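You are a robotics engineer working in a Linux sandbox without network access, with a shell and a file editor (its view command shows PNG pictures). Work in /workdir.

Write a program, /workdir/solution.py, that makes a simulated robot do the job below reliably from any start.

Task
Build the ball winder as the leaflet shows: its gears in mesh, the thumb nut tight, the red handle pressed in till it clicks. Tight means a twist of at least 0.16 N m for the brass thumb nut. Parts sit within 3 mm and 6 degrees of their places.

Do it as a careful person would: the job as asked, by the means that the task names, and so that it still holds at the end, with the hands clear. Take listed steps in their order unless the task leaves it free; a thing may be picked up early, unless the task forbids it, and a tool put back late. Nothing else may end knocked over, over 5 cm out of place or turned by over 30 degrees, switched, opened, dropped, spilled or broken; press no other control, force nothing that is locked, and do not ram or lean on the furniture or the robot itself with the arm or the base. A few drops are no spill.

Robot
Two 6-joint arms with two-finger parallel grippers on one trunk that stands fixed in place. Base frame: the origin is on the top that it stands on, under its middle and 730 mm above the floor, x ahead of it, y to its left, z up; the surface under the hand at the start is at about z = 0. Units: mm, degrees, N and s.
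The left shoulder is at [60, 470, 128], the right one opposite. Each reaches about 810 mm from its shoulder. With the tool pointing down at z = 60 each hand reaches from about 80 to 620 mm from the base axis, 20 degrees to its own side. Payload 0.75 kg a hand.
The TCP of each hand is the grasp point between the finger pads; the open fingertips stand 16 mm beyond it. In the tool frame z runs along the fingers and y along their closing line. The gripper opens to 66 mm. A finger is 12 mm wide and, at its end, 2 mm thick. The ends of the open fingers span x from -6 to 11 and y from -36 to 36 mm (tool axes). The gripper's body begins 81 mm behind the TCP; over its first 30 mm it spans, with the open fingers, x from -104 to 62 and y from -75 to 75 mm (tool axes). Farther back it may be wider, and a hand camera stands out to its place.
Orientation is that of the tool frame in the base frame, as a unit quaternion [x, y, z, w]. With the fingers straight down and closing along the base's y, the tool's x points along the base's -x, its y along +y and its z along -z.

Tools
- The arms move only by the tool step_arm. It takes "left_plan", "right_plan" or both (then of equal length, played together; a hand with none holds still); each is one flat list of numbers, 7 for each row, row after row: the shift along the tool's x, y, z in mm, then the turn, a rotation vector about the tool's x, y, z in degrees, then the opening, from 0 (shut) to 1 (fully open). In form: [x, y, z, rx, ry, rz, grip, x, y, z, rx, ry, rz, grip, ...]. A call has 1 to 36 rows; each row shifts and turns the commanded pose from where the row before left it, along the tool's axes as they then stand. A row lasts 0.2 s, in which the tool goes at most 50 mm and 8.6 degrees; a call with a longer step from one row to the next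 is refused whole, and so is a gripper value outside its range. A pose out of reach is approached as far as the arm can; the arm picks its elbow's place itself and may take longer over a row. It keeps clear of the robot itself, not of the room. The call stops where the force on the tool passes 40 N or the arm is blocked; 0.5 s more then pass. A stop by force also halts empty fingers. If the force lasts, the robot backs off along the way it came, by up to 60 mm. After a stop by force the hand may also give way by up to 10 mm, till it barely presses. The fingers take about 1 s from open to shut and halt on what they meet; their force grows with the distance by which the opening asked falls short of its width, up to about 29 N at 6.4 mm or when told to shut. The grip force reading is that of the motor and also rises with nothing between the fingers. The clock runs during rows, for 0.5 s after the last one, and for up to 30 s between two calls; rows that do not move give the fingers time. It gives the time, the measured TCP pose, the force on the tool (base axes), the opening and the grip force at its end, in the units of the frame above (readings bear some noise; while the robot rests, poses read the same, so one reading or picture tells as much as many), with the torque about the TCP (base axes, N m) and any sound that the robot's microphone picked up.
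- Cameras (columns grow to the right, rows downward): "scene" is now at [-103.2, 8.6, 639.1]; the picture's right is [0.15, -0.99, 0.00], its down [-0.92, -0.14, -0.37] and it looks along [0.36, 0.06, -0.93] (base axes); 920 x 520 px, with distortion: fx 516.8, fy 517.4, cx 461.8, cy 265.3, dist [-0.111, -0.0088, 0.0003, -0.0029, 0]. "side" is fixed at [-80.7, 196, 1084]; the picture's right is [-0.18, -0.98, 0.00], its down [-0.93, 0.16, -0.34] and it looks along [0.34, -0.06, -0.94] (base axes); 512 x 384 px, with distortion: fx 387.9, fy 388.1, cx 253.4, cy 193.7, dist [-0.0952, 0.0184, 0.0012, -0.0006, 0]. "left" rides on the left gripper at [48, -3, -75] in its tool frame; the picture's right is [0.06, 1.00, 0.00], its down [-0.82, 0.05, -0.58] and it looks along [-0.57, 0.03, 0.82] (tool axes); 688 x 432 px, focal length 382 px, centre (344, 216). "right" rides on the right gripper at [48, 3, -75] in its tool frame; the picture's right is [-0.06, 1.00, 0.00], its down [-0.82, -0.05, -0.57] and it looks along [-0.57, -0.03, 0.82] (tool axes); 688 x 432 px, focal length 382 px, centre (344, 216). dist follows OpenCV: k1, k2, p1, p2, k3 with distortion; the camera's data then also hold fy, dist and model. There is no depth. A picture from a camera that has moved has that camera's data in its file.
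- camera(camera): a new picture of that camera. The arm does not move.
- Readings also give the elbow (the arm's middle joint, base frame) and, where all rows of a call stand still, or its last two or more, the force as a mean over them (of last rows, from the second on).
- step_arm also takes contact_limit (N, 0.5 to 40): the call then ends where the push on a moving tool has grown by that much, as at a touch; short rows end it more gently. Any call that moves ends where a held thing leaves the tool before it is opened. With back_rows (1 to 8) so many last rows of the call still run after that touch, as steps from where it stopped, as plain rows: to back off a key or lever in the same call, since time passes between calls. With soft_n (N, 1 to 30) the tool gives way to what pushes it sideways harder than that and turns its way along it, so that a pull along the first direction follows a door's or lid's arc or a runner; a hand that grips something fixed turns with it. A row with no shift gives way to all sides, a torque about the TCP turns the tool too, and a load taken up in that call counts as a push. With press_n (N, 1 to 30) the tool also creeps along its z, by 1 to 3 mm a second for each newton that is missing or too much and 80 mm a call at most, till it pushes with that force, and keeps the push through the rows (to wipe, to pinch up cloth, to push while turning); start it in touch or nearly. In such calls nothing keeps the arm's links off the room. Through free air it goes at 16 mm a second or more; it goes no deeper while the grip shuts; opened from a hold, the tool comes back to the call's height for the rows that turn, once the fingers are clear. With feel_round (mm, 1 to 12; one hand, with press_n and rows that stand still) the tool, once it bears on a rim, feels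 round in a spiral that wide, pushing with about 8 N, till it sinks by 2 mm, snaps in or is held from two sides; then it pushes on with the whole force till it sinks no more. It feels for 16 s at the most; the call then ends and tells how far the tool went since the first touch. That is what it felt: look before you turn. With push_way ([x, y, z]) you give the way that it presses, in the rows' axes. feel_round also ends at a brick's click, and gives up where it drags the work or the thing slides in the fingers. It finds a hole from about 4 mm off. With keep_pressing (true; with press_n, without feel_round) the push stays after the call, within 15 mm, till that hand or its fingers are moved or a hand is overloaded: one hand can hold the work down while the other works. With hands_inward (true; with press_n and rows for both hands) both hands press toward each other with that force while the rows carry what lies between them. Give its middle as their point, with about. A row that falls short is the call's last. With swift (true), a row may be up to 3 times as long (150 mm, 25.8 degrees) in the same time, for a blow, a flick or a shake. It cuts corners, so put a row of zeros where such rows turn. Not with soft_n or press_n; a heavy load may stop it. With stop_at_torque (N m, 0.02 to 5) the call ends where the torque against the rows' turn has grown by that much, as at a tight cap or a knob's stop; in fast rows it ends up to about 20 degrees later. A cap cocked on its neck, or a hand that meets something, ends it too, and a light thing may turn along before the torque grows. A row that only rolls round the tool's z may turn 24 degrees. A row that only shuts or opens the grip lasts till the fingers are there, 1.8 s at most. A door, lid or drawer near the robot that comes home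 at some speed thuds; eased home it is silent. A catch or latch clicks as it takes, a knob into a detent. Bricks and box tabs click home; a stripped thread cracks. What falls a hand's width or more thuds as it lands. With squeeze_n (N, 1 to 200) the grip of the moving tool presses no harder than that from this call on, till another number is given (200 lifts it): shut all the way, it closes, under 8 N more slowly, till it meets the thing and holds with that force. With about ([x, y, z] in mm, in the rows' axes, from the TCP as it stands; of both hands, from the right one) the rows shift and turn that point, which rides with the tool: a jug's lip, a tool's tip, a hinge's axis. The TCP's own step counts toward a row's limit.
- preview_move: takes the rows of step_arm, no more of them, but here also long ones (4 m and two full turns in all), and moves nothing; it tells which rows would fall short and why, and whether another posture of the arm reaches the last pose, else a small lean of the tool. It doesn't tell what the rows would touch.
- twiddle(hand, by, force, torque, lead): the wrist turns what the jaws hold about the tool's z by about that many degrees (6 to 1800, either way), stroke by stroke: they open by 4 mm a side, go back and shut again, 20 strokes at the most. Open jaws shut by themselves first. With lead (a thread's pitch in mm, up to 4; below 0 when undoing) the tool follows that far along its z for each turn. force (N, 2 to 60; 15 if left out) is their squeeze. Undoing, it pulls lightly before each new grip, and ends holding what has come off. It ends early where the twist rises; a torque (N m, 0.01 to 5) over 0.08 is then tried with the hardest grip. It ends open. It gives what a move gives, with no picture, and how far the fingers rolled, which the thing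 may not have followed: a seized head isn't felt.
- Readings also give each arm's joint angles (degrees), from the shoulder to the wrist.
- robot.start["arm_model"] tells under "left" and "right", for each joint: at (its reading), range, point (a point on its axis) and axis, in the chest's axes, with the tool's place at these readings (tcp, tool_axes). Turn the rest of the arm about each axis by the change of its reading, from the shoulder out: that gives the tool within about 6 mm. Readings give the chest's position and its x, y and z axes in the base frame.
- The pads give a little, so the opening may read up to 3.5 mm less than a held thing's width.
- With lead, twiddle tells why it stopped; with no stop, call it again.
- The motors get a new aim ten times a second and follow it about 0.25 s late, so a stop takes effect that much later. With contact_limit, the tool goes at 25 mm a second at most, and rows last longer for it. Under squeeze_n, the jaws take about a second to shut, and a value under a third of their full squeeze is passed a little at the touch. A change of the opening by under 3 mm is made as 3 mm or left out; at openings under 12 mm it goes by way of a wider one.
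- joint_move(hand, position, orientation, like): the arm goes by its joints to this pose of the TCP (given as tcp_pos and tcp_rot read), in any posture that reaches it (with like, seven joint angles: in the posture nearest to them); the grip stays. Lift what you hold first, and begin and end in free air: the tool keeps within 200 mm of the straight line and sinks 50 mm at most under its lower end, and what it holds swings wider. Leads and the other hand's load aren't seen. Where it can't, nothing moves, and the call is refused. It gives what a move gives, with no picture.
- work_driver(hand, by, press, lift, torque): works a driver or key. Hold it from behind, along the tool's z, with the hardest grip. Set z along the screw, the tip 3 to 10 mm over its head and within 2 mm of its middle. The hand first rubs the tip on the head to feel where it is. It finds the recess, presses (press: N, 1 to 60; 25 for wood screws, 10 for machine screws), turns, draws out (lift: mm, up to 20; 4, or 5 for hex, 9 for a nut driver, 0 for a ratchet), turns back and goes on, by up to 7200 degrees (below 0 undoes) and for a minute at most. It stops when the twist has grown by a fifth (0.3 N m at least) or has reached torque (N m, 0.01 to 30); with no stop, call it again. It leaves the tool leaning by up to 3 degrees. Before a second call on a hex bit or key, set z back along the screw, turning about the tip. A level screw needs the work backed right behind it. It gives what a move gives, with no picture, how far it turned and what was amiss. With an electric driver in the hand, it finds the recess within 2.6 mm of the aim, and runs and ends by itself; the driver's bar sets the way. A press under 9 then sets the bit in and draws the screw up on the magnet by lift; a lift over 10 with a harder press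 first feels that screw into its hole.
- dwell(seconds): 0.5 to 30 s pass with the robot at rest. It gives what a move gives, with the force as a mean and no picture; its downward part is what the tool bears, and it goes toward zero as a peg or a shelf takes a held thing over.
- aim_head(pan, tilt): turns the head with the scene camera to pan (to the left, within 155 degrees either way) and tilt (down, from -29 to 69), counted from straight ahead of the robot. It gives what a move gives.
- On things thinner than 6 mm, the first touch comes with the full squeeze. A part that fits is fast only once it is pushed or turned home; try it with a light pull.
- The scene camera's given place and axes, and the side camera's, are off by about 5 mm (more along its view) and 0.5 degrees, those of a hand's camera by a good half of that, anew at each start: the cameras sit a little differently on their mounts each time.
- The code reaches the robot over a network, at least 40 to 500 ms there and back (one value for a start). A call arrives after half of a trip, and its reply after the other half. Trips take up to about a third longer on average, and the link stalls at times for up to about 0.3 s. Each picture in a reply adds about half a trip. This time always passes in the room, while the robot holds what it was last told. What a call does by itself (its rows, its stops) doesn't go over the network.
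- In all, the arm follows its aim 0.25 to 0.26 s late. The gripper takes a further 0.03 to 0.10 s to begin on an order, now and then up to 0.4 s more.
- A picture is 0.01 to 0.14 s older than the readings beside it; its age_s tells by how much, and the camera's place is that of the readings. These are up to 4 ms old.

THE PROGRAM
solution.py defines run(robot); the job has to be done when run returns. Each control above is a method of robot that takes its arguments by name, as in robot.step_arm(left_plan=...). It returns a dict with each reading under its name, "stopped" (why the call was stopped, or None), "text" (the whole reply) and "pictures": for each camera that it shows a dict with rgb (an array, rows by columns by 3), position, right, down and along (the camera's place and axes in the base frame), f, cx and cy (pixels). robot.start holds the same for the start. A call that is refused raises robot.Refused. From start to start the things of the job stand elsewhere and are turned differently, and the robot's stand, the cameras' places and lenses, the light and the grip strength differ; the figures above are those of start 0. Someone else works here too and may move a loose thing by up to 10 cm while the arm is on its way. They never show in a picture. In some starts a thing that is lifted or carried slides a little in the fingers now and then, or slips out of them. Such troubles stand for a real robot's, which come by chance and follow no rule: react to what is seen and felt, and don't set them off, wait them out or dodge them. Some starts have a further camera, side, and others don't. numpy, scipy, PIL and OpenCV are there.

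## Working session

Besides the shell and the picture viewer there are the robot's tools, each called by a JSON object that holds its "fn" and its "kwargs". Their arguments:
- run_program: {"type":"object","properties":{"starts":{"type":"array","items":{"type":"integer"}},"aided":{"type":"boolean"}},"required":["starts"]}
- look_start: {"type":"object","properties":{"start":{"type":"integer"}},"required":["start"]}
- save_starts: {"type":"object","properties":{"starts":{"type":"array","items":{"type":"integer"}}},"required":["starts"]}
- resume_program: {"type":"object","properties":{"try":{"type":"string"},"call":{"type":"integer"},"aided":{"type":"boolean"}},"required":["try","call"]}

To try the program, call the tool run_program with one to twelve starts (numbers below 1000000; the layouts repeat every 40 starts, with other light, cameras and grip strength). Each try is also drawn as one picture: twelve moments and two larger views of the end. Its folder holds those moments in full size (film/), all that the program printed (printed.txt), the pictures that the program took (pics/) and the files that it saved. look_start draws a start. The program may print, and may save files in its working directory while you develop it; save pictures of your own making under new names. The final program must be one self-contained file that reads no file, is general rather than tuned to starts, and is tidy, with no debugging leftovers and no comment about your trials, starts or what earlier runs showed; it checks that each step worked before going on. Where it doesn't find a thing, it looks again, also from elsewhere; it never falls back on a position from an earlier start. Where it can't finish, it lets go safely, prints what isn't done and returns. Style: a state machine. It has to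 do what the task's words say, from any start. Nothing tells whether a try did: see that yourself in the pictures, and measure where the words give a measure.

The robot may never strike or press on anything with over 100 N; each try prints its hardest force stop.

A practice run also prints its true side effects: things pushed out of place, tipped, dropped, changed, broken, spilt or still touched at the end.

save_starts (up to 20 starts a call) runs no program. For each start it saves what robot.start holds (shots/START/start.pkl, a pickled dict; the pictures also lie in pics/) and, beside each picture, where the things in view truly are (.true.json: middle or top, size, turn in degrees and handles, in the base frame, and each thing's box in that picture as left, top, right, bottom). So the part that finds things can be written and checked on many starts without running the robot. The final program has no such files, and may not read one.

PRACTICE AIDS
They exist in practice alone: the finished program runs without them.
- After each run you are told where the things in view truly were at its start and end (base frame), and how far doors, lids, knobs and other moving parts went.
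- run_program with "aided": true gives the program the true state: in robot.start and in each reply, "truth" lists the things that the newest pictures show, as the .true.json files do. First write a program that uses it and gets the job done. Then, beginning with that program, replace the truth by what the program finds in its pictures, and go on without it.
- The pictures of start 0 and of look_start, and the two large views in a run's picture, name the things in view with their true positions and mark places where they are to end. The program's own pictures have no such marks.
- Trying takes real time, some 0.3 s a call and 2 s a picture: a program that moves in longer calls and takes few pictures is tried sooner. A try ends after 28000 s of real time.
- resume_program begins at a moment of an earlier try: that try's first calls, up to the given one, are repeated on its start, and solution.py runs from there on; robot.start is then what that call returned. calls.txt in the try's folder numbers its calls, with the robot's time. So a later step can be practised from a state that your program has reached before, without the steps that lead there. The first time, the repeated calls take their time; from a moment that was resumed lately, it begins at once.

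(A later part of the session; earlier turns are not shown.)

```bash
cd /workdir; cat src/c_things.py src/d_sight.py
```

```text
# ---------------------------------------------------------------- solids

Solid = namedtuple("Solid", "pose half round")


def drum(radius, low, high, x=0.0, y=0.0):
    return Solid(frame((x, y, (low + high) / 2)), np.array([radius, radius, (high - low) / 2]), True)


def block(half_x, half_y, low, high, x=0.0, y=0.0):
    return drum(0, low, high, x, y)._replace(half=np.array([half_x, half_y, (high - low) / 2]), round=False)


def placed(pose, solids):
    return [solid._replace(pose=pose @ solid.pose) for solid in solids]


def hidden(solids, points, eye, grow):
    """Which points the solids, grown by so much, hide from the eye."""
    hit = np.zeros(len(points), bool)
    for solid in solids:
        back, half = inverse(solid.pose), np.maximum(solid.half + grow, 0.1)
        start = carry(back, points)
        way = carry(back, eye) - start + 1e-9
        ends = np.stack([(-half - start) / way, (half - start) / way])
        enter, leave = ends.min(0), ends.max(0)
        if solid.round:
            square = np.sum(way[:, :2] ** 2, 1)
            middle = -np.sum(start[:, :2] * way[:, :2], 1) / square
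            rest = middle ** 2 - (np.sum(start[:, :2] ** 2, 1) - half[0] ** 2) / square
            chord = np.sign(rest) * np.sqrt(np.abs(rest))
            enter[:, 0], leave[:, 0] = middle - chord, middle + chord
        hit |= np.maximum(enter.max(1), 0) < np.minimum(leave.min(1), 1)
    return hit


def gaps(solids, points):
    """Each point's distance from the nearest solid, below zero inside."""
    least = np.full(len(points), np.inf)
    for solid in solids:
        own = np.abs(carry(inverse(solid.pose), points))
        if solid.round:
            own[:, 0], own[:, 1] = np.hypot(own[:, 0], own[:, 1]), 0
        over = own - solid.half
        least = np.minimum(least, np.linalg.norm(np.maximum(over, 0), axis=1) + np.minimum(over.max(1), 0))
    return least


# ---------------------------------------------------------------- the kit

BOARD_TOP, BASE_TOP, WASHER_TOP = 9.0, 37.0, 38.5
SPINDLE_Y, GEAR_Y, WHEEL_Y, GUIDE_Y = 45.0, 2.7, -74.6, 120.0
POST_TOPS = {SPINDLE_Y: 89.5, GEAR_Y: 59.5, WHEEL_Y: 82.0}
BOARD = block(115, 300, 0, BOARD_TOP, 45, -5)
BASE = block(60, 140, BOARD_TOP, BASE_TOP)
HOLDER = block(16, 41, BOARD_TOP, 26.7, 105, 220)
POSTS = [drum(4, BASE_TOP, top, 0, y) for y, top in POST_TOPS.items()]
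FIXTURES = [BOARD, BASE, HOLDER]
TABLE = block(2000, 2000, -50, 0)
# Behind the board stand the leaflet, leaning back, and other people's things.
BACKDROP = block(200, 900, -200, 600, 200, 0)._replace(pose=frame((190, 0, 0), (0, 25, 0)) @ frame((200, 0, 200)))
BASE_OUTLINE = np.vstack([rectangle(60, 140, BASE_TOP, (0.8, 0.55, -0.2)), ring((0, GUIDE_Y, BASE_TOP), 4.2, DARK, 16)]
                         + [ring((0, y, WASHER_TOP), 9.1, ANY, 20) for y in POST_TOPS])
BOARD_OUTLINE = np.vstack([moved(frame((45, -5, 0)), rectangle(111, 295.8, BOARD_TOP, DARK, 6.0)),
                           moved(frame((105, 220, 0)), rectangle(16.1, 41.1, 26.6, ANY)),
                           ring((105, 195, 26.6), 4.5, DARK, 12)])


def ground(points, solids=()):
    """The height under each point of the table, board, holder or base, or of the wheel if it is among the solids."""
    height = np.zeros(len(points))
    for solid in FIXTURES + [solid for solid in solids if solid.round and solid.half[0] > 50 and solid.pose[2, 2] > 0.99]:
        spans = np.abs(points[:, :2] - solid.pose[:2, 3]) / solid.half[:2]
        over = (np.hypot(*spans.T) if solid.round else spans.max(1)) < 1
        height = np.maximum(height, over * (solid.pose[2, 3] + solid.half[2]))
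    return height


# ---------------------------------------------------------------- the parts

def tooth_outline(count, shape, tone):
    """The edge of a gear's face at z = 0; shape lists (radius, half width) from root to tip."""
    edges = [samples([[shape[-1][0], 0, 0]], (0, 1, 0), (1, 0, 0), tone)]
    gap = heading(180 / count)
    edges.append(samples([shape[0][0] * gap], np.cross(UP, gap), gap, tone))
    for side in (1, -1):
        for (r0, w0), (r1, w1) in zip(shape, shape[1:]):
            out = unit([w0 - w1, side * (r1 - r0), 0])
            edges.append(line((r0, side * w0, 0), (r1, side * w1, 0), out, tone, 1.5))
    return np.vstack([moved(frame(turn=(0, 0, 360 * k / count)), np.vstack(edges)) for k in range(count)])


class Part:
    """A turned part: its profile lists (radius, z) from the middle of its foot to its top."""

    def __init__(self, name, tone, profile, holes=(), teeth=0, shape=None):
        self.name, self.tone, self.teeth = name, tone, teeth
        self.body, self.spins = self, (0, 120 / teeth, -120 / teeth) if teeth else (0,)
        self.profile = np.array(profile, float)
        self.height = self.profile[-1, 1]
        self.middle = self.height / 2 * UP
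        self.radius = shape[-1][0] if teeth else self.profile[:, 0].max()
        self.walls = [(a, b) for a, b in zip(self.profile, self.profile[1:]) if b[1] > a[1]]
        self.core = [drum(min(a[0], b[0]), a[1], b[1]) for a, b in self.walls]
        self.solids = [drum(max(a[0], b[0]), a[1], b[1]) for a, b in self.walls]
        steps = unit(np.diff(self.profile, axis=0))
        faces = np.c_[steps[:, 1], -steps[:, 0]]
        rims, self.faces, self.corner = [], [], []
        for k, (radius, z) in enumerate(self.profile[1:-1]):
            if teeth and k < 2:
                rim = moved(frame(z * UP), tooth_outline(teeth, shape, tone))
            else:
                rim = ring(z * UP, radius, tone, int(np.clip(2 * radius, 16, 64)))
            rims.append(rim)
            self.faces.append(np.stack([out * rim[:, 6:9] + up * UP for out, up in faces[k:k + 2]], 1))
            self.corner.append(np.full(len(rim), wrap(bearing(steps[k + 1]) - bearing(steps[k]))))
        self.rims, self.faces, self.corner = np.vstack(rims), np.vstack(self.faces), np.concatenate(self.corner)
        waists = [ring(z * UP, radius, tone, 10) for a, b in zip(self.profile, self.profile[1:])
                  for radius, z in np.linspace(a, b, 2 + int(np.linalg.norm(b - a) / 12))[1:-1]]
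        self.hull = np.vstack([self.rims[::1 + len(self.rims) // 250]] + waists)[:, :3]
        self.holes = [(ring((x, 0, z), radius, DARK, 16), 1 if z else -1) for x, z, radius in holes]
        if teeth:
            self.solids[0] = drum(self.radius, 0, self.profile[2, 1])
            self.walls = self.walls[1:]

    def outline(self, eye):
        """The edges that show from this eye, in the part's own frame."""
        facing = np.einsum("nki,ni->nk", self.faces, eye - self.rims[:, :3]) > 0
        crease = facing.all(1) & (np.abs(self.corner) > 30)
        rims = self.rims.copy()
        rims[crease, 9:] = ANY
        edges = [rims[crease | ((facing[:, 0] != facing[:, 1]) & (self.corner > 0))]]
        edges += [flanks(eye, low, high, self.tone, 2.5) for low, high in self.walls if high[1] - low[1] > 3]
        edges += [hole for hole, side in self.holes if side * (eye[2] - hole[0, 2]) > 20]
        edges = np.vstack(edges)
        return edges[~hidden(self.core, edges[:, :3], eye, -0.3)]

    def resting(self, pose, solids=()):
        """The pose let down, or raised, until the part touches the ground."""
        hull = carry(pose, self.hull)
        return shifted(pose, np.max(ground(hull, solids) - hull[:, 2]) * UP)


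class LoopedPart(Part):
    """A turned part on a pin, with a wire loop on top in the plane of its x axis."""

    def __init__(self, name, tone, profile, pin, centre, radius, wire):
        super().__init__(name, tone, profile)
        self.body = Part(name, tone, [(0, pin)] + [point for point in profile if point[1] >= pin][1:])
        along, across = np.radians(np.mgrid[-60:241:8, -90:270:15]).reshape(2, -1, 1)
        out = np.cos(along) * (1, 0, 0) + np.sin(along) * UP
        self.outer, self.normals = across[:, 0] < 1.6, np.cos(across) * out + np.sin(across) * (0, 1, 0)
        self.loop, self.stem = centre * UP + radius * out + wire * self.normals, ((wire, self.height), (wire, centre - radius))
        self.solids.append(block(radius + wire, wire, self.height, centre + radius + wire))
        self.hull = np.vstack([self.hull, self.loop[::31]])

    def outline(self, eye):
        views = unit(eye - self.loop)
        faced = abs(views[0, 1]) > 0.6
        loop = samples(self.loop, unit(np.cross(self.normals, views)), self.normals, ANY)
        shows = (np.abs(np.sum(self.normals * views, 1)) < 0.12) & (self.outer | faced)
        return np.vstack([super().outline(eye), loop[shows], flanks(eye, *self.stem, ANY, 1.5)])


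GEAR = Part("small gear", ORANGE, [(0, 0), (20.2, 0), (20.2, 12), (11, 12), (11, 22), (0, 22)],
            [(0, 22, 4.15), (0, 0, 4.15)], 14, [(20.2, 2.83), (24, 2.69), (27.5, 1.0)])
WHEEL = Part("crank wheel", TEAL, [(0, 0), (48.1, 0), (48.1, 12), (14, 12), (14, 30), (0, 30)],
             [(0, 30, 4.15), (0, 0, 4.15)], 30, [(48.1, 2.96), (52, 2.42), (55.1, 0.83)])
NUT = Part("thumb nut", WARM, [(0, 0), (7.6, 0), (7.6, 3.8), (13.3, 3.8), (13.3, 13.8), (0, 13.8)],
           [(0, 13.8, 3.3), (0, 0, 3.3)])
SPINDLE = Part("spindle", WHITE, [(0, 0), (19, 0), (19, 12), (11, 12), (11, 28), (44.2, 28), (44.2, 32), (18.4, 32),
                                  (17.6, 101.8), (20, 104.3), (20, 111.6), (17, 115), (0, 115)])
HANDLE = Part("handle", RED, [(0, 0), (2.85, 0), (3.75, 0.9), (3.75, 11), (6.35, 11), (5.8, 39.3), (9.35, 52.8),
                              (9.4, 67), (5.95, 71), (0, 71)])
GUIDE = LoopedPart("yarn guide", DARK, [(0, 0), (2.9, 0), (4, 1.2), (4, 16), (6.5, 16), (6.5, 66), (3, 70), (0, 70)],
                   16, 92.9, 9.6, 1.55)
PARTS = [GEAR, SPINDLE, WHEEL, NUT, HANDLE, GUIDE]
PEGS = [HANDLE, GUIDE]
CRANK_RADIUS, WHEEL_FACE, NUT_PITCH = 37.0, 12.0, 1.0
# ---------------------------------------------------------------- finding things

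MAT_SPOTS = np.array([[x, y, BOARD_TOP] for x in range(-60, 151, 10) for y in range(-290, 281, 10)], float)
MAT_SPOTS = MAT_SPOTS[ground(MAT_SPOTS) == BOARD_TOP]
WORK_AREA = block(200, 420, -50, 50, 50, 0)
WORK_GRID = np.array([[x, y, 20] for x in range(-120, 231, 70) for y in range(-385, 386, 70)], float)

# Tests on the log ratios red/green and green/blue and the log brightness, against the mat's.
COLOURS = {
    GEAR: lambda a, b, light: (b > 0.55) & (a > 0.52 * b) & (a < 1.2 * b) & (a + b > 1.1),
    SPINDLE: lambda a, b, light: (light > 0.3) & (np.abs(a) < 0.25) & (b < 0.25),
    WHEEL: lambda a, b, light: a < -0.3,
    NUT: lambda a, b, light: (b > 0.6) & (a < 0.5 * b),
    HANDLE: lambda a, b, light: (a > 0.45) & (b < 0.45 * a),
    GUIDE: lambda a, b, light: (light < -0.5) & (np.abs(a) < 0.25) & (np.abs(b) < 0.3),
}

# Tilts in which a part comes to rest: as it is laid out, leaning on an edge, and after a tumble.
STANCES = {
    GEAR: ((0,), (16, 30), (90, 155, 180)),
    SPINDLE: ((0,), (10,), (47, 106, 124, 180)),
    WHEEL: ((0,), (8, 18, 30), (156, 180)),
    NUT: ((0,), (18, 45), (90, 180)),
    HANDLE: ((85,), (73, 98), (0, 180)),
    GUIDE: ((90,), (68, 110), ()),
}

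# The quality is the share of a thing's edges that show where they should; the count is their number.
Sighting = namedtuple("Sighting", "pose quality count", defaults=[0])
SHAKES = np.random.default_rng(0).normal(size=(30, 7)) * (3, 3, 0, 5, 5, 6, 25)


def merit(sighting):
    return sighting.quality * sighting.count


def tints(shot, grey):
    level = np.log(shot.rgb + 10) - grey
    return level[..., 0] - level[..., 1], level[..., 1] - level[..., 2], level[..., 1]


def mat_grey(shot, solids):
    """The mat's colour in this picture, or None if too little of it shows."""
    spots = MAT_SPOTS[shot.sees(carry(inverse(shot.pose), MAT_SPOTS))]
    spots = spots[~hidden(solids, spots + UP, shot.pose[:3, 3], 0)]
    if len(spots) < 25:
        return None
    level = np.log(shot.colours(shot.pixels(spots)) + 10)
    return np.median(level[level[:, 1] >= np.percentile(level[:, 1], 40)], 0)


def patches(shot, mask, z):
    """The outlines of a mask's patches, laid on the level z."""
    mask = cv2.morphologyEx((mask & (shot.blocked == 0)).astype(np.uint8), cv2.MORPH_OPEN, np.ones((3, 3)))
    contours = cv2.findContours(mask, cv2.RETR_EXTERNAL, cv2.CHAIN_APPROX_NONE)[0]
    return [shot.on_level(c, z)[:, :2].astype(np.float32) for c in contours if len(c) > 12]


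def kit_edges(outline, eye, solids):
    points = outline[:, :3]
    return outline[~(hidden([BASE, HOLDER], points, eye, -0.5) | hidden(POSTS + solids, points, eye, 1.0))]


def fit_kit(shot, place, covariance, board, solids, reaches=(8, 5, 3, 2), search=0):
    """Fits the edges of the base and of the board, which has the given pose; place(x) is the camera's pose."""
    outline = np.vstack([BASE_OUTLINE, moved(board, BOARD_OUTLINE)])
    view = (shot, lambda x: inverse(place(x)), lambda pose: kit_edges(outline, inverse(pose)[:3, 3], solids))
    return fit_outlines([view], covariance, reaches, search)


def fit_slide(shot, board, solids):
    """How the base has slid on the board, the camera's pose that goes with it, and the share of edges that fit."""
    on_base, on_board = (kit_edges(outline, shot.pose[:3, 3], solids)
                         for outline in (BASE_OUTLINE, moved(board, BOARD_OUTLINE)))

    def back(x):
        return inverse(nudged(shot.pose, x[:6]))

    def attempt(turn, search):
        def slid(x):
            return frame((x[6], x[7], 0), (x[8] + turn) * UP)

        views = [(shot, lambda x: back(x) @ slid(x), lambda pose: on_base), (shot, back, lambda pose: on_board)]
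        fit = fit_outlines(views, np.diag([5, 5, 8, 1, 1, 1, 12, 12, 3]) ** 2, search=search)
        return slid(fit.x), inverse(back(fit.x)), fit.support

    return max((attempt(0, 11), attempt(0, 35), attempt(7, 35), attempt(-7, 35)), key=lambda found: found[2])


def find_kit(shot):
    """The kit's pose in the robot's frame from a picture of the head, or None."""
    level = np.log(shot.rgb + 10).reshape(-1, 3)
    a, b, light = tints(shot, np.median(level[level[:, 1] > np.median(level[:, 1])], 0))
    wood = cv2.morphologyEx(((b > 0.17) & (b < 0.6) & (a > 0.05)).astype(np.uint8), cv2.MORPH_OPEN, np.ones((7, 7)))
    found = []
    for patch in patches(shot, wood > 0, BASE_TOP):
        centre, (across, along), yaw = cv2.minAreaRect(patch)
        if across > along:
            across, along, yaw = along, across, yaw + 90
        if not (90 < across < 190 and 220 < along < 360):
            continue
        for turn in (0, 180):
            guess = frame((*centre, 0), (0, 0, yaw + turn))
            fit = fit_kit(shot, lambda x: inverse(nudged(guess, x)) @ shot.pose,
                          np.diag([15, 15, 5, 0.6, 0.6, 4]) ** 2, np.eye(4), [], (12, 8, 5, 3, 2), 20)
            kit = nudged(guess, fit.x)
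            found.append(Sighting(frame((*kit[:2, 3], 0), (0, 0, bearing(kit[:, 0]))), fit.support))
    best = max(found, key=lambda sighting: sighting.quality, default=None)
    return best.pose if best and best.quality > 0.55 else None


def part_edges(part, eye, pose, solids):
    """The part's edges, in its own frame, that an eye sees past the other solids."""
    edges = part.outline(carry(inverse(pose), eye))
    return edges[~hidden(solids, carry(pose, edges[:, :3]), eye, -0.8)]


def refine(part, pose, shots, solids, spread, axes=np.eye(3), reaches=(8, 5, 3, 2)):
    """Fits a part's pose to pictures; spread is the doubt of its middle, then of its turn, along the axes."""
    middle = carry(pose, part.middle)

    def at(x):
        return frame(middle + axes @ x[:3], axes @ x[3:]) @ shifted(pose, -middle)

    def view(shot):
        back = inverse(shot.pose)
        return (shot, lambda x: back @ at(x),
                lambda seen: part_edges(part, shot.pose[:3, 3], shot.pose @ seen, solids))

    fit = fit_outlines([view(shot) for shot in shots], np.diag(spread) ** 2.0, reaches)
    return Sighting(at(fit.x), fit.support * min(fit.count / 20, 1), fit.count)


def stances(part, tilts):
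    for tilt in tilts:
        count = 1 if tilt % 180 == 0 else 24 if part.height > 50 and 30 < tilt < 150 else 8
        for way in np.arange(count) * 360 / count:
            for spin in part.spins:
                yield frame(turn=way * UP) @ frame(turn=(tilt, 0, 0)) @ frame(turn=spin * UP)


def doubt_at_rest(part, pose):
    """How far a resting part may be off: hardly at all in height and tilt if it stands flat."""
    if abs(pose[2, 2]) > 0.999:
        return 4, 4, 1, 0.5, 0.5, 8
    return 4, 4, 4, 8, 8, 8


def rest_on_ray(part, pose, shot, pixel, solids):
    """The part at rest where its middle shows at this pixel."""
    for _ in range(3):
        middle = carry(pose, part.middle)
        pose = shifted(pose, shot.on_level(pixel, middle[2])[0] - middle)
        rested = part.resting(pose, solids)
        pose = shifted(pose, 0.7 * (rested[:3, 3] - pose[:3, 3]))
    return rested


def slide(part, pose, shot, solids, reach):
    """The pixel, within reach mm, at which the part's middle fits best, and the score there."""
    eye, middle = shot.pose[:3, 3], carry(pose, part.middle)
    edges = moved(inverse(shot.pose) @ pose, part_edges(part, eye, pose, solids))
    edges = edges[edges[:, 9:].any(1) & shot.sees(edges[:, :3])]
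    if len(edges) < 12:
        return shot.pixels(middle), 0.0
    shift, score = shot.best_shift(edges, int(reach * shot.focal[0] / np.linalg.norm(middle - eye)) + 1)
    return shot.pixels(middle) + shift, score


def slides(part, guesses, shot, solids, reach):
    """The best pixel, its score and the pose for each guess; the best first."""
    return sorted(((*slide(part, pose, shot, solids, reach), pose) for pose in guesses), key=lambda entry: -entry[1])


def match_near(part, guesses, shot, solids, reach, spread, axes=np.eye(3)):
    """The best fit near some guessed poses of a part that need not rest on the ground."""
    found = []
    for pixel, _, pose in slides(part, guesses, shot, solids, reach)[:3]:
        middle = carry(pose, part.middle)
        way = unit(shot.rays(pixel)[0]) * np.linalg.norm(middle - shot.pose[:3, 3])
        found.append(refine(part, shifted(pose, shot.pose[:3, 3] + way - middle), [shot], solids, spread, axes))
    return max(found, key=merit)


def match_again(part, pose, others, shot, solids, reach, spread, axes=np.eye(3)):
    """Confirms a known pose, unless a fit farther off or near one of the other guesses is clearly better."""
    kept = refine(part, pose, [shot], solids, np.divide(spread, 2), axes, (4, 3, 2))
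    found = match_near(part, [pose] + others, shot, solids, reach, spread, axes)
    clearer = 1 - found.quality < (0.55 if part.tone in (DARK, WARM) else 0.85) * (1 - kept.quality)
    return found if clearer and found.count > kept.count else kept


def match_lying(part, pose, shot, solids):
    """Confirms a resting part's pose; a flat part looks much alike from below, so it is also tried upside down."""
    doubt = doubt_at_rest(part, pose)
    seen = match_again(part.body if pose[2, 2] > 0.7 else part, pose, [], shot, solids, 6, doubt)
    if part.height > 50 or pose[2, 3] > BASE_TOP + part.height:
        return seen
    flips = [pose @ frame(2 * part.middle, (180, 0, 0)) @ frame(turn=spin * UP) for spin in part.spins]
    flipped = match_near(part, flips, shot, solids, 6, doubt)
    return flipped if merit(flipped) > 1.3 * merit(seen) else seen


def match_loop(pose, shot, solids):
    """The upright guide's pose, turned about its axis to where its loop shows."""
    fits = [refine(GUIDE, pose @ frame(turn=angle * UP), [shot], solids, (0.7,) * 5 + (3,), reaches=(6, 4, 3, 2))
            for angle in range(-90, 90, 5)]
    return max(fits, key=lambda sighting: sighting.quality)


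def fit_resting(part, pose, pixel, shot, solids):
    """Fits a part at rest with its middle near a pixel. It counts less if much is hidden, or nothing bears it."""
    pose = rest_on_ray(part, pose, shot, pixel, solids)
    pose, quality, count = refine(part, pose, [shot], solids, doubt_at_rest(part, pose))
    hull = carry(pose, part.hull)
    gap = gaps(solids + POSTS + [TABLE], hull)
    feet = hull[gap < max(gap.min(), 0) + 3] - carry(pose, part.middle)
    steady = min(np.max(feet @ heading(way)) for way in range(0, 360, 20)) > -5
    whole = len(part.outline(carry(inverse(pose), shot.pose[:3, 3])))
    return Sighting(pose, np.sqrt(quality * count / whole) * (1 if steady else 0.75), count)


def polish(part, seen, shot, solids):
    """Improves the fit of a tilted part at rest by fitting again from poses round it."""
    for shake in SHAKES if abs(seen.pose[2, 2]) < 0.999 else ():
        if seen.quality > 0.8:
            break
        middle = carry(seen.pose, part.middle)
        pose = frame(middle, shake[3:6]) @ shifted(seen.pose, -middle) @ frame(turn=shake[6] * UP)
        seen = max(seen, fit_resting(part, pose, shot.pixels(middle + shake[:3]), shot, solids), key=merit)
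    return seen


def match_resting(part, tilts, places, shot, solids, reach):
    """Fits of a part that rests with one of these tilts near one of these places."""
    guesses = [part.resting(shifted(stance, place - carry(stance, part.middle)), solids)
               for stance in stances(part, tilts) for place in places]
    fits = [fit_resting(part, pose, pixel, shot, solids)
            for pixel, score, pose in slides(part, guesses, shot, solids, reach)[:3 + int(len(guesses) ** 0.4)] if score > 0.1]
    return [polish(part, seen, shot, solids) for seen in sorted(fits, key=merit)[-3:]]


def coloured(part, pose, shot, mask, solids):
    """The share of the part's unhidden body that has its colour in the picture."""
    body = carry(pose, part.body.hull * (0.7, 0.7, 0.9) + 0.1 * part.middle)
    body = body[shot.sees(carry(inverse(shot.pose), body)) & ~hidden(solids, body, shot.pose[:3, 3], -0.8)]
    u, v = np.round(shot.pixels(body)).astype(int).T
    return float(np.mean(mask[v, u])) if len(body) else 0.0


def places_of(part, shot, mask):
    """Where patches of the part's colour lie in the work area, the likeliest first."""
    area = max(np.pi * part.radius ** 2, 1.4 * part.radius * part.height)
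    found = []
    for patch in patches(shot, mask, BOARD_TOP + min(part.height / 2, part.radius)):
        centre = np.array([*cv2.minAreaRect(patch)[0], 0.0])
        share = cv2.contourArea(patch) / area
        if gaps([WORK_AREA], centre[None])[0] < 0 and 0.08 < share < 4:
            found.append((abs(np.log(share)), centre))
    return [place for _, place in sorted(found, key=lambda entry: entry[0])][:4]


def find_part(part, shot, grey, solids, last=None, mounts=()):
    """Looks for a part in these upright poses, in its last known pose and near that, then wherever else it may show."""
    mask = COLOURS[part](*tints(shot, grey))
    found, groups = [Sighting(None, 0.0)], []

    def weigh(seen, likelihood, least=0.5):
        colour = min(least + coloured(part, seen.pose, shot, mask, solids), 1)
        found.append(Sighting(seen.pose, seen.quality * colour * likelihood))

    if mounts:
        weigh(match_near(part, mounts, shot, solids, 2, (0.7, 0.7, 3, 1, 1, 5)), 1.2, 0.3)
    if last is not None:
        pixel, _ = slide(part, last, shot, solids, 6)
        weigh(polish(part, fit_resting(part, last, pixel, shot, solids), shot, solids), 1.1)
        groups.append(([carry(last, part.middle)], 12 + part.height / 5))
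    if part is SPINDLE:
        groups.append((WORK_GRID[shot.sees(carry(inverse(shot.pose), WORK_GRID))], 40))
    else:
        groups += [([place], 8 + part.height / 5) for place in places_of(part, shot, mask)]
    for (tilts, likelihood), (places, reach) in product(zip(STANCES[part], (1.0, 0.93, 0.86)), groups):
        if max(seen.quality for seen in found) < 0.8 * likelihood:
            for seen in match_resting(part, tilts, places, shot, solids, reach):
                weigh(seen, likelihood)
    return max(found, key=lambda seen: seen.quality)


def find_crank_hole(wheel, shot, solids):
    """The wheel's pose turned by whole teeth so that its x axis points at the handle's hole, if that shows."""
    found, eye = [Sighting(wheel, 0.0)], shot.pose[:3, 3]
    for tooth in range(WHEEL.teeth):
        pose = wheel @ frame(turn=(0, 0, tooth * 360 / WHEEL.teeth))
        inner, outer = (carry(pose, ring((CRANK_RADIUS, 0, WHEEL_FACE), radius, ANY, 12)[:, :3]) for radius in (2.2, 7))
        if np.all(shot.sees(carry(inverse(shot.pose), outer)) & ~hidden(solids + placed(pose, WHEEL.core[1:]), inner, eye, 1)):
            inside, around = (np.log(shot.colours(shot.pixels(points)) + 10) @ (1, -0.5, -0.5) for points in (inner, outer))
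            redder = np.median(inside) - np.percentile(around, 75)
            found.append(Sighting(pose, redder * (redder > 0.25)))
    return max(found, key=lambda sighting: sighting.quality)
```

```bash
cd /workdir; cat src/e_arm.py src/f_hand.py src/g_bench.py
```

```text
# ---------------------------------------------------------------- the arm's build

def finger_outline(width):
    """The edges of the fingers that a hand camera sees, in the tool's frame."""
    edges = []
    for side in (1, -1):
        near, far, root, outer, back = (np.array([x, side * (y + width / 2), z]) for x, y, z in (
            (7.0, 0, 16.6), (-1.8, 0, 16.5), (-22.06, 5.65, -39.1), (8.2, 2.6, 15.4), (16.2, 19.5, -24.0)))
        edges += [line(near, far + (1, 0, 0), (0, -side, 0), DARK, 1.0),
                  line(0.97 * far + 0.03 * root, root, (0, -side, 0), DARK, 2.4),
                  line(outer, back, (1, 0, 0.5), DARK, 2.2)]
    return np.vstack(edges)


def finger_cover(shot, mount, width):
    """The pixels that the fingers cover, with a margin."""
    cover = np.zeros((shot.height, shot.width), np.uint8)
    blade = [(8.2, 0, 16.6), (-1.8, 0, 16.5), (-26, 6.7, -50), (-26, 25, -50), (18.5, 25, -35), (8.2, 2.2, 16.6)]
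    knuckle = [(x, y, z) for x, z in ((28, -42), (30, -55), (10, -62), (20, -35)) for y in (5, 28)]
    for side in (1, -1):
        for piece in (blade, knuckle):
            corners = (np.array(piece) + (0, width / 2, 0)) * (1, side, 1)
            pixels = np.round(shot.project(carry(inverse(mount), corners))).astype(np.int32)
            cv2.fillConvexPoly(cover, cv2.convexHull(pixels), 1)
    return cv2.dilate(cover, np.ones((11, 11), np.uint8))


def hand_points(width):
    """Points on the fingers, then on the gripper's body and cameras, in the tool's frame."""
    fingers = [(x, side * (width / 2 + y), z)
               for z in (16, 10, 3, -5, -14, -24, -38, -52, -66)
               for x in np.linspace(max(-2 - 0.37 * (16 - z), -26), min(8 + 0.25 * (16 - z), 30), 4)
               for y in (0.1 * (16 - z), min(2 + 0.44 * (16 - z), 28)) for side in (1, -1)]
    rail = [(x, y, z) for x in (-24, 0, 24) for y in np.linspace(-76, 76, 9) for z in (-80, -100, -125)]
    cameras = [(x, y, z) for y in (-26, 0, 26)
               for x, z in ((44, -70), (63, -70), (63, -95), (-45, -90), (-65, -90), (-85, -90),
                            (-105, -90), (-105, -115), (-105, -140))]
    wrist = [(*(48 * heading(angle))[:2], z) for angle in range(0, 360, 45) for z in (-150, -190, -230)]
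    return np.array(fingers), np.array(rail + cameras + wrist)


def hand_solids(width):
    """Rough solids of the fingers, then of the gripper's body, cameras and wrist, in the tool's frame."""
    fingers = [block(half, thick, low, high, 2, side * (width / 2 + thick))
               for side in (1, -1) for half, thick, low, high in ((8, 4, -4, 16), (16, 9, -35, -4), (27, 14, -80, -35))]
    return fingers + [block(26, 77, -130, -79), block(11, 27, -97, -68, 53), block(42, 27, -145, -86, -64),
                      drum(50, -240, -125)]


def hand_gap(link, width):
    """The least gap between two hands, fingers against fingers aside; link is one's pose in the other's frame."""
    points, body = np.vstack(hand_points(width)), hand_solids(width)[6:]
    return min(gaps(body, carry(pose, points)).min() for pose in (link, inverse(link)))


class Chain:
    """An arm's six moving joints, in the robot's frame."""

    def __init__(self, model, reading):
        self.used = [k for k, axis in enumerate(model["axis"]) if np.any(axis)]
        chest = frame(reading["chest position"])
        self.points = carry(chest, model["point"])[self.used]
        self.axes = unit(np.array(model["axis"])[self.used])
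        self.at = np.array(model["at"])[self.used]
        self.range = np.array(model["range"])[self.used]
        self.tool = chest @ frame(model["tcp"])
        self.tool[:3, :3] = Rotation.from_matrix(np.transpose(model["tool_axes"])).as_matrix()

    def forward(self, joints):
        """The tool's pose, and its twist for a degree of each joint."""
        pose, points, axes = np.eye(4), [], []
        for point, axis, angle in zip(self.points, self.axes, joints - self.at):
            points.append(carry(pose, point))
            axes.append(pose[:3, :3] @ axis)
            turn = frame(turn=axis * angle)
            turn[:3, 3] = point - turn[:3, :3] @ point
            pose = pose @ turn
        pose = pose @ self.tool
        points, axes = carry(inverse(pose), points), np.array(axes) @ pose[:3, :3]
        return pose, np.hstack([np.radians(np.cross(points, axes)), axes]).T

    def solve(self, target, joints):
        """The joint angles near the given ones that reach a pose, or None."""
        weights = np.array([1, 1, 1, 4, 4, 4.0])
        for _ in range(30):
            pose, jacobian = self.forward(joints)
            miss = twist_of(inverse(pose) @ target) * weights
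            if np.linalg.norm(miss) < 0.02:
                return joints
            jacobian = jacobian * weights[:, None]
            step = np.linalg.solve(jacobian.T @ jacobian + 0.01 * np.eye(6), jacobian.T @ miss)
            joints = joints + step / max(1, np.abs(step).max() / 25)
        return None

    def posture(self, target):
        """Joint angles with the elbow up that reach a pose well inside their ranges, or None."""
        swivel, sense = bearing(carry(target, (0, 0, -200)) - self.points[0]), self.axes[0, 2]
        roll = wrap(swivel - bearing(target[:3, 2] - target[:3, 0]))
        joints = self.solve(target, np.array([sense * swivel, 10, 85, 0, 85, sense * roll]))
        if joints is None:
            return None
        joints[5] = wrap(joints[5])
        inside = np.all((joints > self.range[:, 0] + 6) & (joints < self.range[:, 1] - 6))
        return joints if inside and joints[2] > 22 and joints[4] > 8 and abs(joints[3]) < 100 else None
# ---------------------------------------------------------------- the hands

class Setback(Exception):
    """A step did not work; the message says how."""


class Drift:
    """Learns, as a Gaussian process over the joint angles, how the tool lies off its reading."""

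    STEADY = np.diag(np.square([0.7] * 6 + [3, 3, 3, 3, 3, 3.5] + [8, 8, 2, 0.3, 0.3, 0.8]))
    SMOOTH = np.diag(np.square([0.1, 0.2, 0.25, 0.3, 0.3, 0.4]))
    LOCAL = np.diag(np.square([0.4, 0.4, 0.5, 0.2, 0.2, 0.2]))
    SINGLE = np.diag(np.square([0.2, 0.2, 0.3, 0.08, 0.08, 0.08]))

    def __init__(self, chain):
        self.chain, self.sites, self.evidence, self.pull = chain, [], [], []
        self.mix, self.weights = np.zeros((0, 0)), np.zeros(0)

    def site(self, joints):
        pose, jacobian = self.chain.forward(joints)
        back, outer = pose[:3, :3].T, np.zeros((6, 6))
        outer[:3, :3] = outer[3:, 3:] = back
        outer[:3, 3:] = np.radians(back @ np.cross(np.eye(3), pose[:3, 3]).T)
        return joints, np.hstack([jacobian, np.eye(6), outer])

    def kernel(self, left, right):
        (qa, a), (qb, b) = (map(np.array, zip(*sites)) for sites in (left, right))
        apart = np.sum(((qa[:, None] - qb) * (1, 1, 1, 1, 1, 0.5)) ** 2, 2)[:, None, :, None]
        steady = np.einsum("iak,jbk->iajb", a @ self.STEADY, b)
        smooth = np.einsum("iak,jbk->iajb", a[..., :6] @ self.SMOOTH, b[..., :6])
        total = steady + smooth * np.exp(-apart / 2400) + self.LOCAL[:, None] * np.exp(-apart / 200)
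        return total.reshape(6 * len(left), -1)

    def expect(self, joints):
        """The tool's twist off its reading at these joint angles, and its covariance."""
        here = [self.site(joints)]
        covariance = self.kernel(here, here) + self.SINGLE
        if not self.sites:
            return np.zeros(6), covariance
        link = self.kernel(here, self.sites)
        return link @ self.weights, covariance - link @ self.mix @ link.T

    def learn(self, joints, fit):
        """Takes in a fit that was made round the expected twist."""
        twist, covariance = self.expect(joints)
        self.pull.append(fit.evidence @ (twist + fit.x) + np.linalg.solve(covariance, fit.x))
        self.evidence.append(fit.evidence)
        self.sites.append(self.site(joints))
        self.forget(keep=50)

    def forget(self, keep=0):
        """Keeps the first three fits and so many of the latest."""
        for notes in (self.pull, self.evidence, self.sites):
            del notes[3:max(len(notes) - keep, 0)]
        if self.sites:
            evidence = block_diag(*self.evidence)
            kernel = self.kernel(self.sites, self.sites) + np.kron(np.eye(len(self.sites)), self.SINGLE)
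            gain = np.linalg.inv(np.eye(len(kernel)) + evidence @ kernel)
            self.mix, self.weights = gain @ evidence, gain @ np.concatenate(self.pull)


class Hand:
    """One arm with its gripper and camera. Its poses are true poses in the kit's frame."""

    def __init__(self, bench, side):
        self.bench, self.side, self.sense = bench, side, 1 if side == "left" else -1
        self.chain = Chain(bench.reading["arm_model"][side], bench.reading)
        self.drift, self.clockwise = Drift(self.chain), np.sign(self.chain.forward(self.joints)[1][5, 5])
        self.mount = inverse(self.read) @ Shot(bench.picture(side)).pose
        self.aim, self.slack = self.joints, np.zeros(6)
        self.opening, self.grey = FULL_OPENING, np.full(3, 4.6)
        self.load = self.held = None

    def value(self, name):
        return self.bench.reading[f"{self.side}_{name}"]

    @property
    def read(self):
        pose = frame(self.value("tcp_pos"))
        pose[:3, :3] = Rotation.from_quat(self.value("tcp_rot")).as_matrix()
        return pose

    @property
    def joints(self):
        angles = np.array(self.value("joint angles"))[self.chain.used]
        exact = self.chain.solve(self.read, angles)
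        return angles if exact is None else exact

    @property
    def pose(self):
        return nudged(inverse(self.bench.kit) @ self.read, self.drift.expect(self.joints)[0])

    @property
    def width(self):
        return self.value("grip_width")

    @property
    def rolled(self):
        """The wrist's last angle, clockwise as the tool looks."""
        return self.joints[5] * self.clockwise

    @property
    def shoulder(self):
        return carry(inverse(self.bench.kit), self.chain.points[0])

    @property
    def holds(self):
        return self.load is not None and self.width > 5

    def joints_for(self, target):
        """The joint readings at which the tool truly is at a pose, or None."""
        joints = self.chain.posture(self.bench.kit @ target)
        if joints is None:
            return None
        twist = self.drift.expect(joints)[0]
        return self.chain.solve(self.bench.kit @ target @ inverse(frame(twist[:3], twist[3:])), joints)

    # -- moving

    def play(self, rows, **options):
        """Runs rows of six numbers at the present opening; tells why they stopped, if they did."""
        for first in range(0, len(rows), 36):
            plan = [float(v) for row in rows[first:first + 36] for v in (*row, self.opening / FULL_OPENING)]
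            stopped = self.bench.call("step_arm", **{f"{self.side}_plan": plan}, **options)["stopped"]
            if stopped:
                self.aim, self.slack = self.joints, np.zeros(6)
                return stopped
        return None

    def roll(self, angle, step, **options):
        """Turns the tool about its own axis, clockwise as it looks."""
        count = int(abs(angle) / step) + 1
        self.aim = self.aim + np.eye(6)[5] * angle * self.clockwise
        return self.play([np.eye(6)[5] * angle / count] * count + [np.zeros(6)] * 2, **options)

    def push(self, force, rows=3, **options):
        """Presses along the tool, which leaves every joint's slack taken up that way."""
        self.play([np.zeros(6)] * rows, press_n=force, **options)
        self.aim = self.joints
        way = np.linalg.solve(self.chain.forward(self.aim)[1], np.eye(6)[2])
        self.slack = self.play_at(self.read) * np.clip(20 * way, -1, 1)

    def play_at(self, pose):
        """How far each joint trails its aim through friction, which grows with the reach."""
        reach = np.linalg.norm((carry(pose, (0, 0, -100)) - self.chain.points[0])[:2])
        return np.array([0.08, 0.2 + 0.0019 * reach, 0.38, 0.08, 0.15, 0.08])

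    def rows_to(self, targets, step):
        """Rows along straight lines through the targets that also take up the joints' slack."""
        rows, joints, forward = [], self.joints, lambda angles: self.chain.forward(angles)[0]
        for target in targets:
            start, end = joints, self.joints_for(target)
            if end is None:
                raise Setback(f"the {self.side} arm cannot reach there")
            first, last = forward(start), forward(end)
            length = np.linalg.norm(last[:3, 3] - first[:3, 3])
            turn = max(np.abs(end - start).max(), np.linalg.norm(turn_of(inverse(first) @ last)))
            count = int(max(length / step, turn / 4.5)) + 1
            for share in np.arange(1, count + 1) / count:
                share -= 0.4 * np.sin(2 * np.pi * share) / (2 * np.pi)
                pose = forward(start + share * (end - start))
                pose[:3, 3] = first[:3, 3] + share * (last[:3, 3] - first[:3, 3])
                reached = self.chain.solve(pose, joints)
                if reached is None:
                    raise Setback(f"the {self.side} arm finds no way there")
                slack = np.clip(self.slack + 10 * (reached - joints), -self.play_at(pose), self.play_at(pose))
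                aim = self.aim + reached - joints + slack - self.slack
                rows += split_row(inverse(forward(self.aim)) @ forward(aim))
                self.aim, self.slack, joints = aim, slack, reached
        return rows

    def glide(self, *targets, step=28.0, **options):
        aim, slack = self.aim, self.slack
        try:
            rows = self.rows_to(targets, step)
        except Setback:
            self.aim, self.slack = aim, slack
            raise
        return self.play(rows + [np.zeros(6)], **options)

    def settle(self, target, across, along, tries=5):
        """Corrects the tool until it is this near its target, across and along its axis; held up, it goes no deeper."""
        before = np.inf
        for _ in range(tries):
            x, y, z, *turn = twist_of(inverse(target) @ self.pose)
            if z < 0 and abs(z - before) < 0.3:
                target, z = backed(target, -z), 0.0
            if np.hypot(x, y) < across and abs(z) < along and np.linalg.norm(turn) < 1.0:
                return
            if self.glide(target, step=10):
                return
            before = z

    def back_off(self, distance):
        """Draws the tool back along its axis, as far as the arm can."""
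        try:
            self.glide(backed(self.pose, distance), step=14)
        except Setback:
            self.play([np.eye(6)[2] * -distance / 4] * 4)
            self.aim, self.slack = self.joints, np.zeros(6)

    def open(self, width):
        self.opening = float(np.clip(width, 0, FULL_OPENING))
        self.play([np.zeros(6)] * 2)

    def release(self, room):
        """Eases the grip, so that the part is not flicked, then opens this much wider than it."""
        width = self.width
        shares = np.clip(width + np.array([-2, -2, 1, 1, 4, 4, room, room]), 0, FULL_OPENING) / FULL_OPENING
        self.opening = float(shares[-1] * FULL_OPENING)
        self.bench.call("step_arm", **{f"{self.side}_plan": [v for share in shares for v in [0.0] * 6 + [float(share)]]})

    # -- seeing

    def find_mount(self):
        """Fits the camera's seat on the gripper to the edges of the open fingers."""
        shot, edges, fits = Shot(self.bench.picture(self.side)), finger_outline(self.width), []
        for depth in (-7, -3.5, 0, 3.5, 7):
            guess = nudged(self.mount, (0, 0, depth, 0, 0, 0))
            fit = fit_outlines([(shot, lambda x: inverse(nudged(guess, x)), lambda pose: edges)],
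                               np.diag([2, 2, 3, 0.3, 0.3, 0.3]) ** 2, (12, 8, 5, 3, 2), 20)
            fits.append(Sighting(nudged(guess, fit.x), fit.support))
        return max(fits, key=lambda sighting: sighting.quality)

    def look(self):
        """A picture with its true pose, found from the kit's edges where these show."""
        shot, joints = Shot(self.bench.picture(self.side)), self.joints
        shot.blocked = finger_cover(shot, self.mount, self.width)
        tool, covariance = self.pose, self.drift.expect(joints)[1]
        doubt = np.sqrt(np.diag(covariance))
        search = int(min(6 * np.hypot(doubt[:2].max(), 3 * doubt[3:5].max()), 70))
        solids = self.bench.loads() + self.bench.standing() + self.bench.beside(self)
        fit = fit_kit(shot, lambda x: nudged(tool, x) @ self.mount, covariance, self.bench.board, solids,
                      *(((20, 12, 8, 5, 3, 2), search) if search > 12 else ((6, 4, 3, 2), 0)))
        shot.anchored = fit.support > 0.6 and fit.count > 25
        if shot.anchored:
            self.drift.learn(joints, fit)
        shot.pose = self.pose @ self.mount
        grey = mat_grey(shot, FIXTURES + solids)
        self.grey = self.grey if grey is None else grey
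        return shot


def split_row(step):
    """A step as one row, or as several where it is too long for one."""
    twist = twist_of(step)
    count = int(max(np.linalg.norm(twist[:3]) / 48, np.linalg.norm(twist[3:]) / 8.3)) + 1
    turn = frame(turn=-twist[3:] / count)[:3, :3]
    return [np.r_[np.linalg.matrix_power(turn, k) @ twist[:3], twist[3:]] / count for k in range(count)]
# ---------------------------------------------------------------- the bench

class Bench:
    """The robot's link, and what is known about the things round it."""

    def __init__(self, robot):
        self.robot, self.reading = robot, robot.start
        self.kit, self.board, self.placed = np.eye(4), np.eye(4), False
        self.poses, self.heard = {}, ""
        self.left, self.right = self.hands = [Hand(self, "left"), Hand(self, "right")]

    def call(self, name, **arguments):
        try:
            self.reading = getattr(self.robot, name)(**arguments)
        except self.robot.Refused as refusal:
            raise Setback(f"{name} was refused: {refusal}") from refusal
        self.heard += str(self.reading.get("heard", ""))
        return self.reading

    def picture(self, camera):
        return self.robot.camera(camera=camera)["pictures"][camera]

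    def other(self, hand):
        return self.right if hand is self.left else self.left

    def standing(self, but=None):
        """The solids of the parts that lie or sit somewhere."""
        return [solid for part, pose in self.poses.items() if part is not but for solid in placed(pose, part.solids)]

    def loads(self):
        return [solid for hand in self.hands if hand.load for solid in placed(hand.pose @ hand.held, hand.load.solids)]

    def beside(self, hand):
        """The solids of the other hand."""
        other = self.other(hand)
        return placed(other.pose, hand_solids(other.width))

    def obstacles(self, but=None):
        """All that a hand must keep clear of, the ground aside."""
        body = [drum(58, 0, 60), drum(38, 0, 700, -5, 0)]
        for hand in self.hands:
            x, y = hand.chain.points[0, :2]
            body += [drum(105, 0, 22, x, y), drum(72, 0, 190, x, y)]
        return [BASE, HOLDER] + POSTS + placed(inverse(self.kit), body) + self.standing(but)

    def travel(self, hand, target, step=28.0):
        """Takes a hand up, across and down to a pose, no higher than the way needs."""
        start, end = hand.pose, hand.joints_for(target)
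        if end is None:
            raise Setback(f"the {hand.side} arm cannot reach there")
        points = np.vstack(hand_points(hand.width))
        if hand.load:
            points = np.vstack([points, carry(hand.held, hand.load.hull)])
        way, first = [], hand.joints
        for share in np.linspace(0, 1, 25):
            pose = inverse(self.kit) @ hand.chain.forward(first + share * (end - first))[0]
            pose[:3, 3] = start[:3, 3] + share * (target[:3, 3] - start[:3, 3])
            way.append(pose)
        solids, level, room = self.obstacles() + self.beside(hand) + [BOARD, TABLE], None, -np.inf
        for height in np.arange(min(start[2, 3], target[2, 3]), 330, 12.0):
            if room > 16 or hand.joints_for(raised(target, height)) is None:
                break
            gap = gaps(solids, np.vstack([carry(raised(pose, height), points) for pose in way])).min()
            if gap > room + 1:
                level, room = height, gap
        stops = [raised(pose, level) for pose in (start, target) if level > pose[2, 3] + 3]
        stops = [pose for pose in stops if hand.joints_for(pose) is not None]
        stopped = hand.glide(*stops, target, step=step)
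        if stopped:
            raise Setback(f"the {hand.side} arm was stopped: {stopped}")

    def parking(self, hand):
        shoulder = hand.chain.points[0]
        return inverse(self.kit) @ hand_pose(shoulder * (1, 0.96, 0) + (160, 0, 240), 0)

    def parked(self, hand):
        return np.linalg.norm(hand.pose[:3, 3] - self.parking(hand)[:3, 3]) < 40

    def park(self, hand):
        """Takes a hand out of the way, to its own side."""
        if not self.parked(hand):
            self.travel(hand, self.parking(hand))

    def overview(self, pan, tilt):
        """A picture from the head with its true pose, or None. The kit's frame follows the base if that has slid."""
        if np.abs(np.subtract(self.reading["head pan, tilt"], (pan, tilt))).max() > 2:
            self.call("aim_head", pan=pan, tilt=tilt)
        shot = Shot(self.picture("scene"))
        solids = self.standing() + self.loads() + self.beside(self.left) + self.beside(self.right)
        shot.pose = inverse(self.kit) @ shot.pose
        slid, camera, support = fit_slide(shot, self.board, solids)
        if support < 0.5:
            return None
        self.kit, self.board, shot.pose = self.kit @ slid, inverse(slid) @ self.board, inverse(slid) @ camera
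        if np.linalg.norm(twist_of(slid)) > 3:
            for hand in self.hands:
                hand.drift.forget()
        return shot
```

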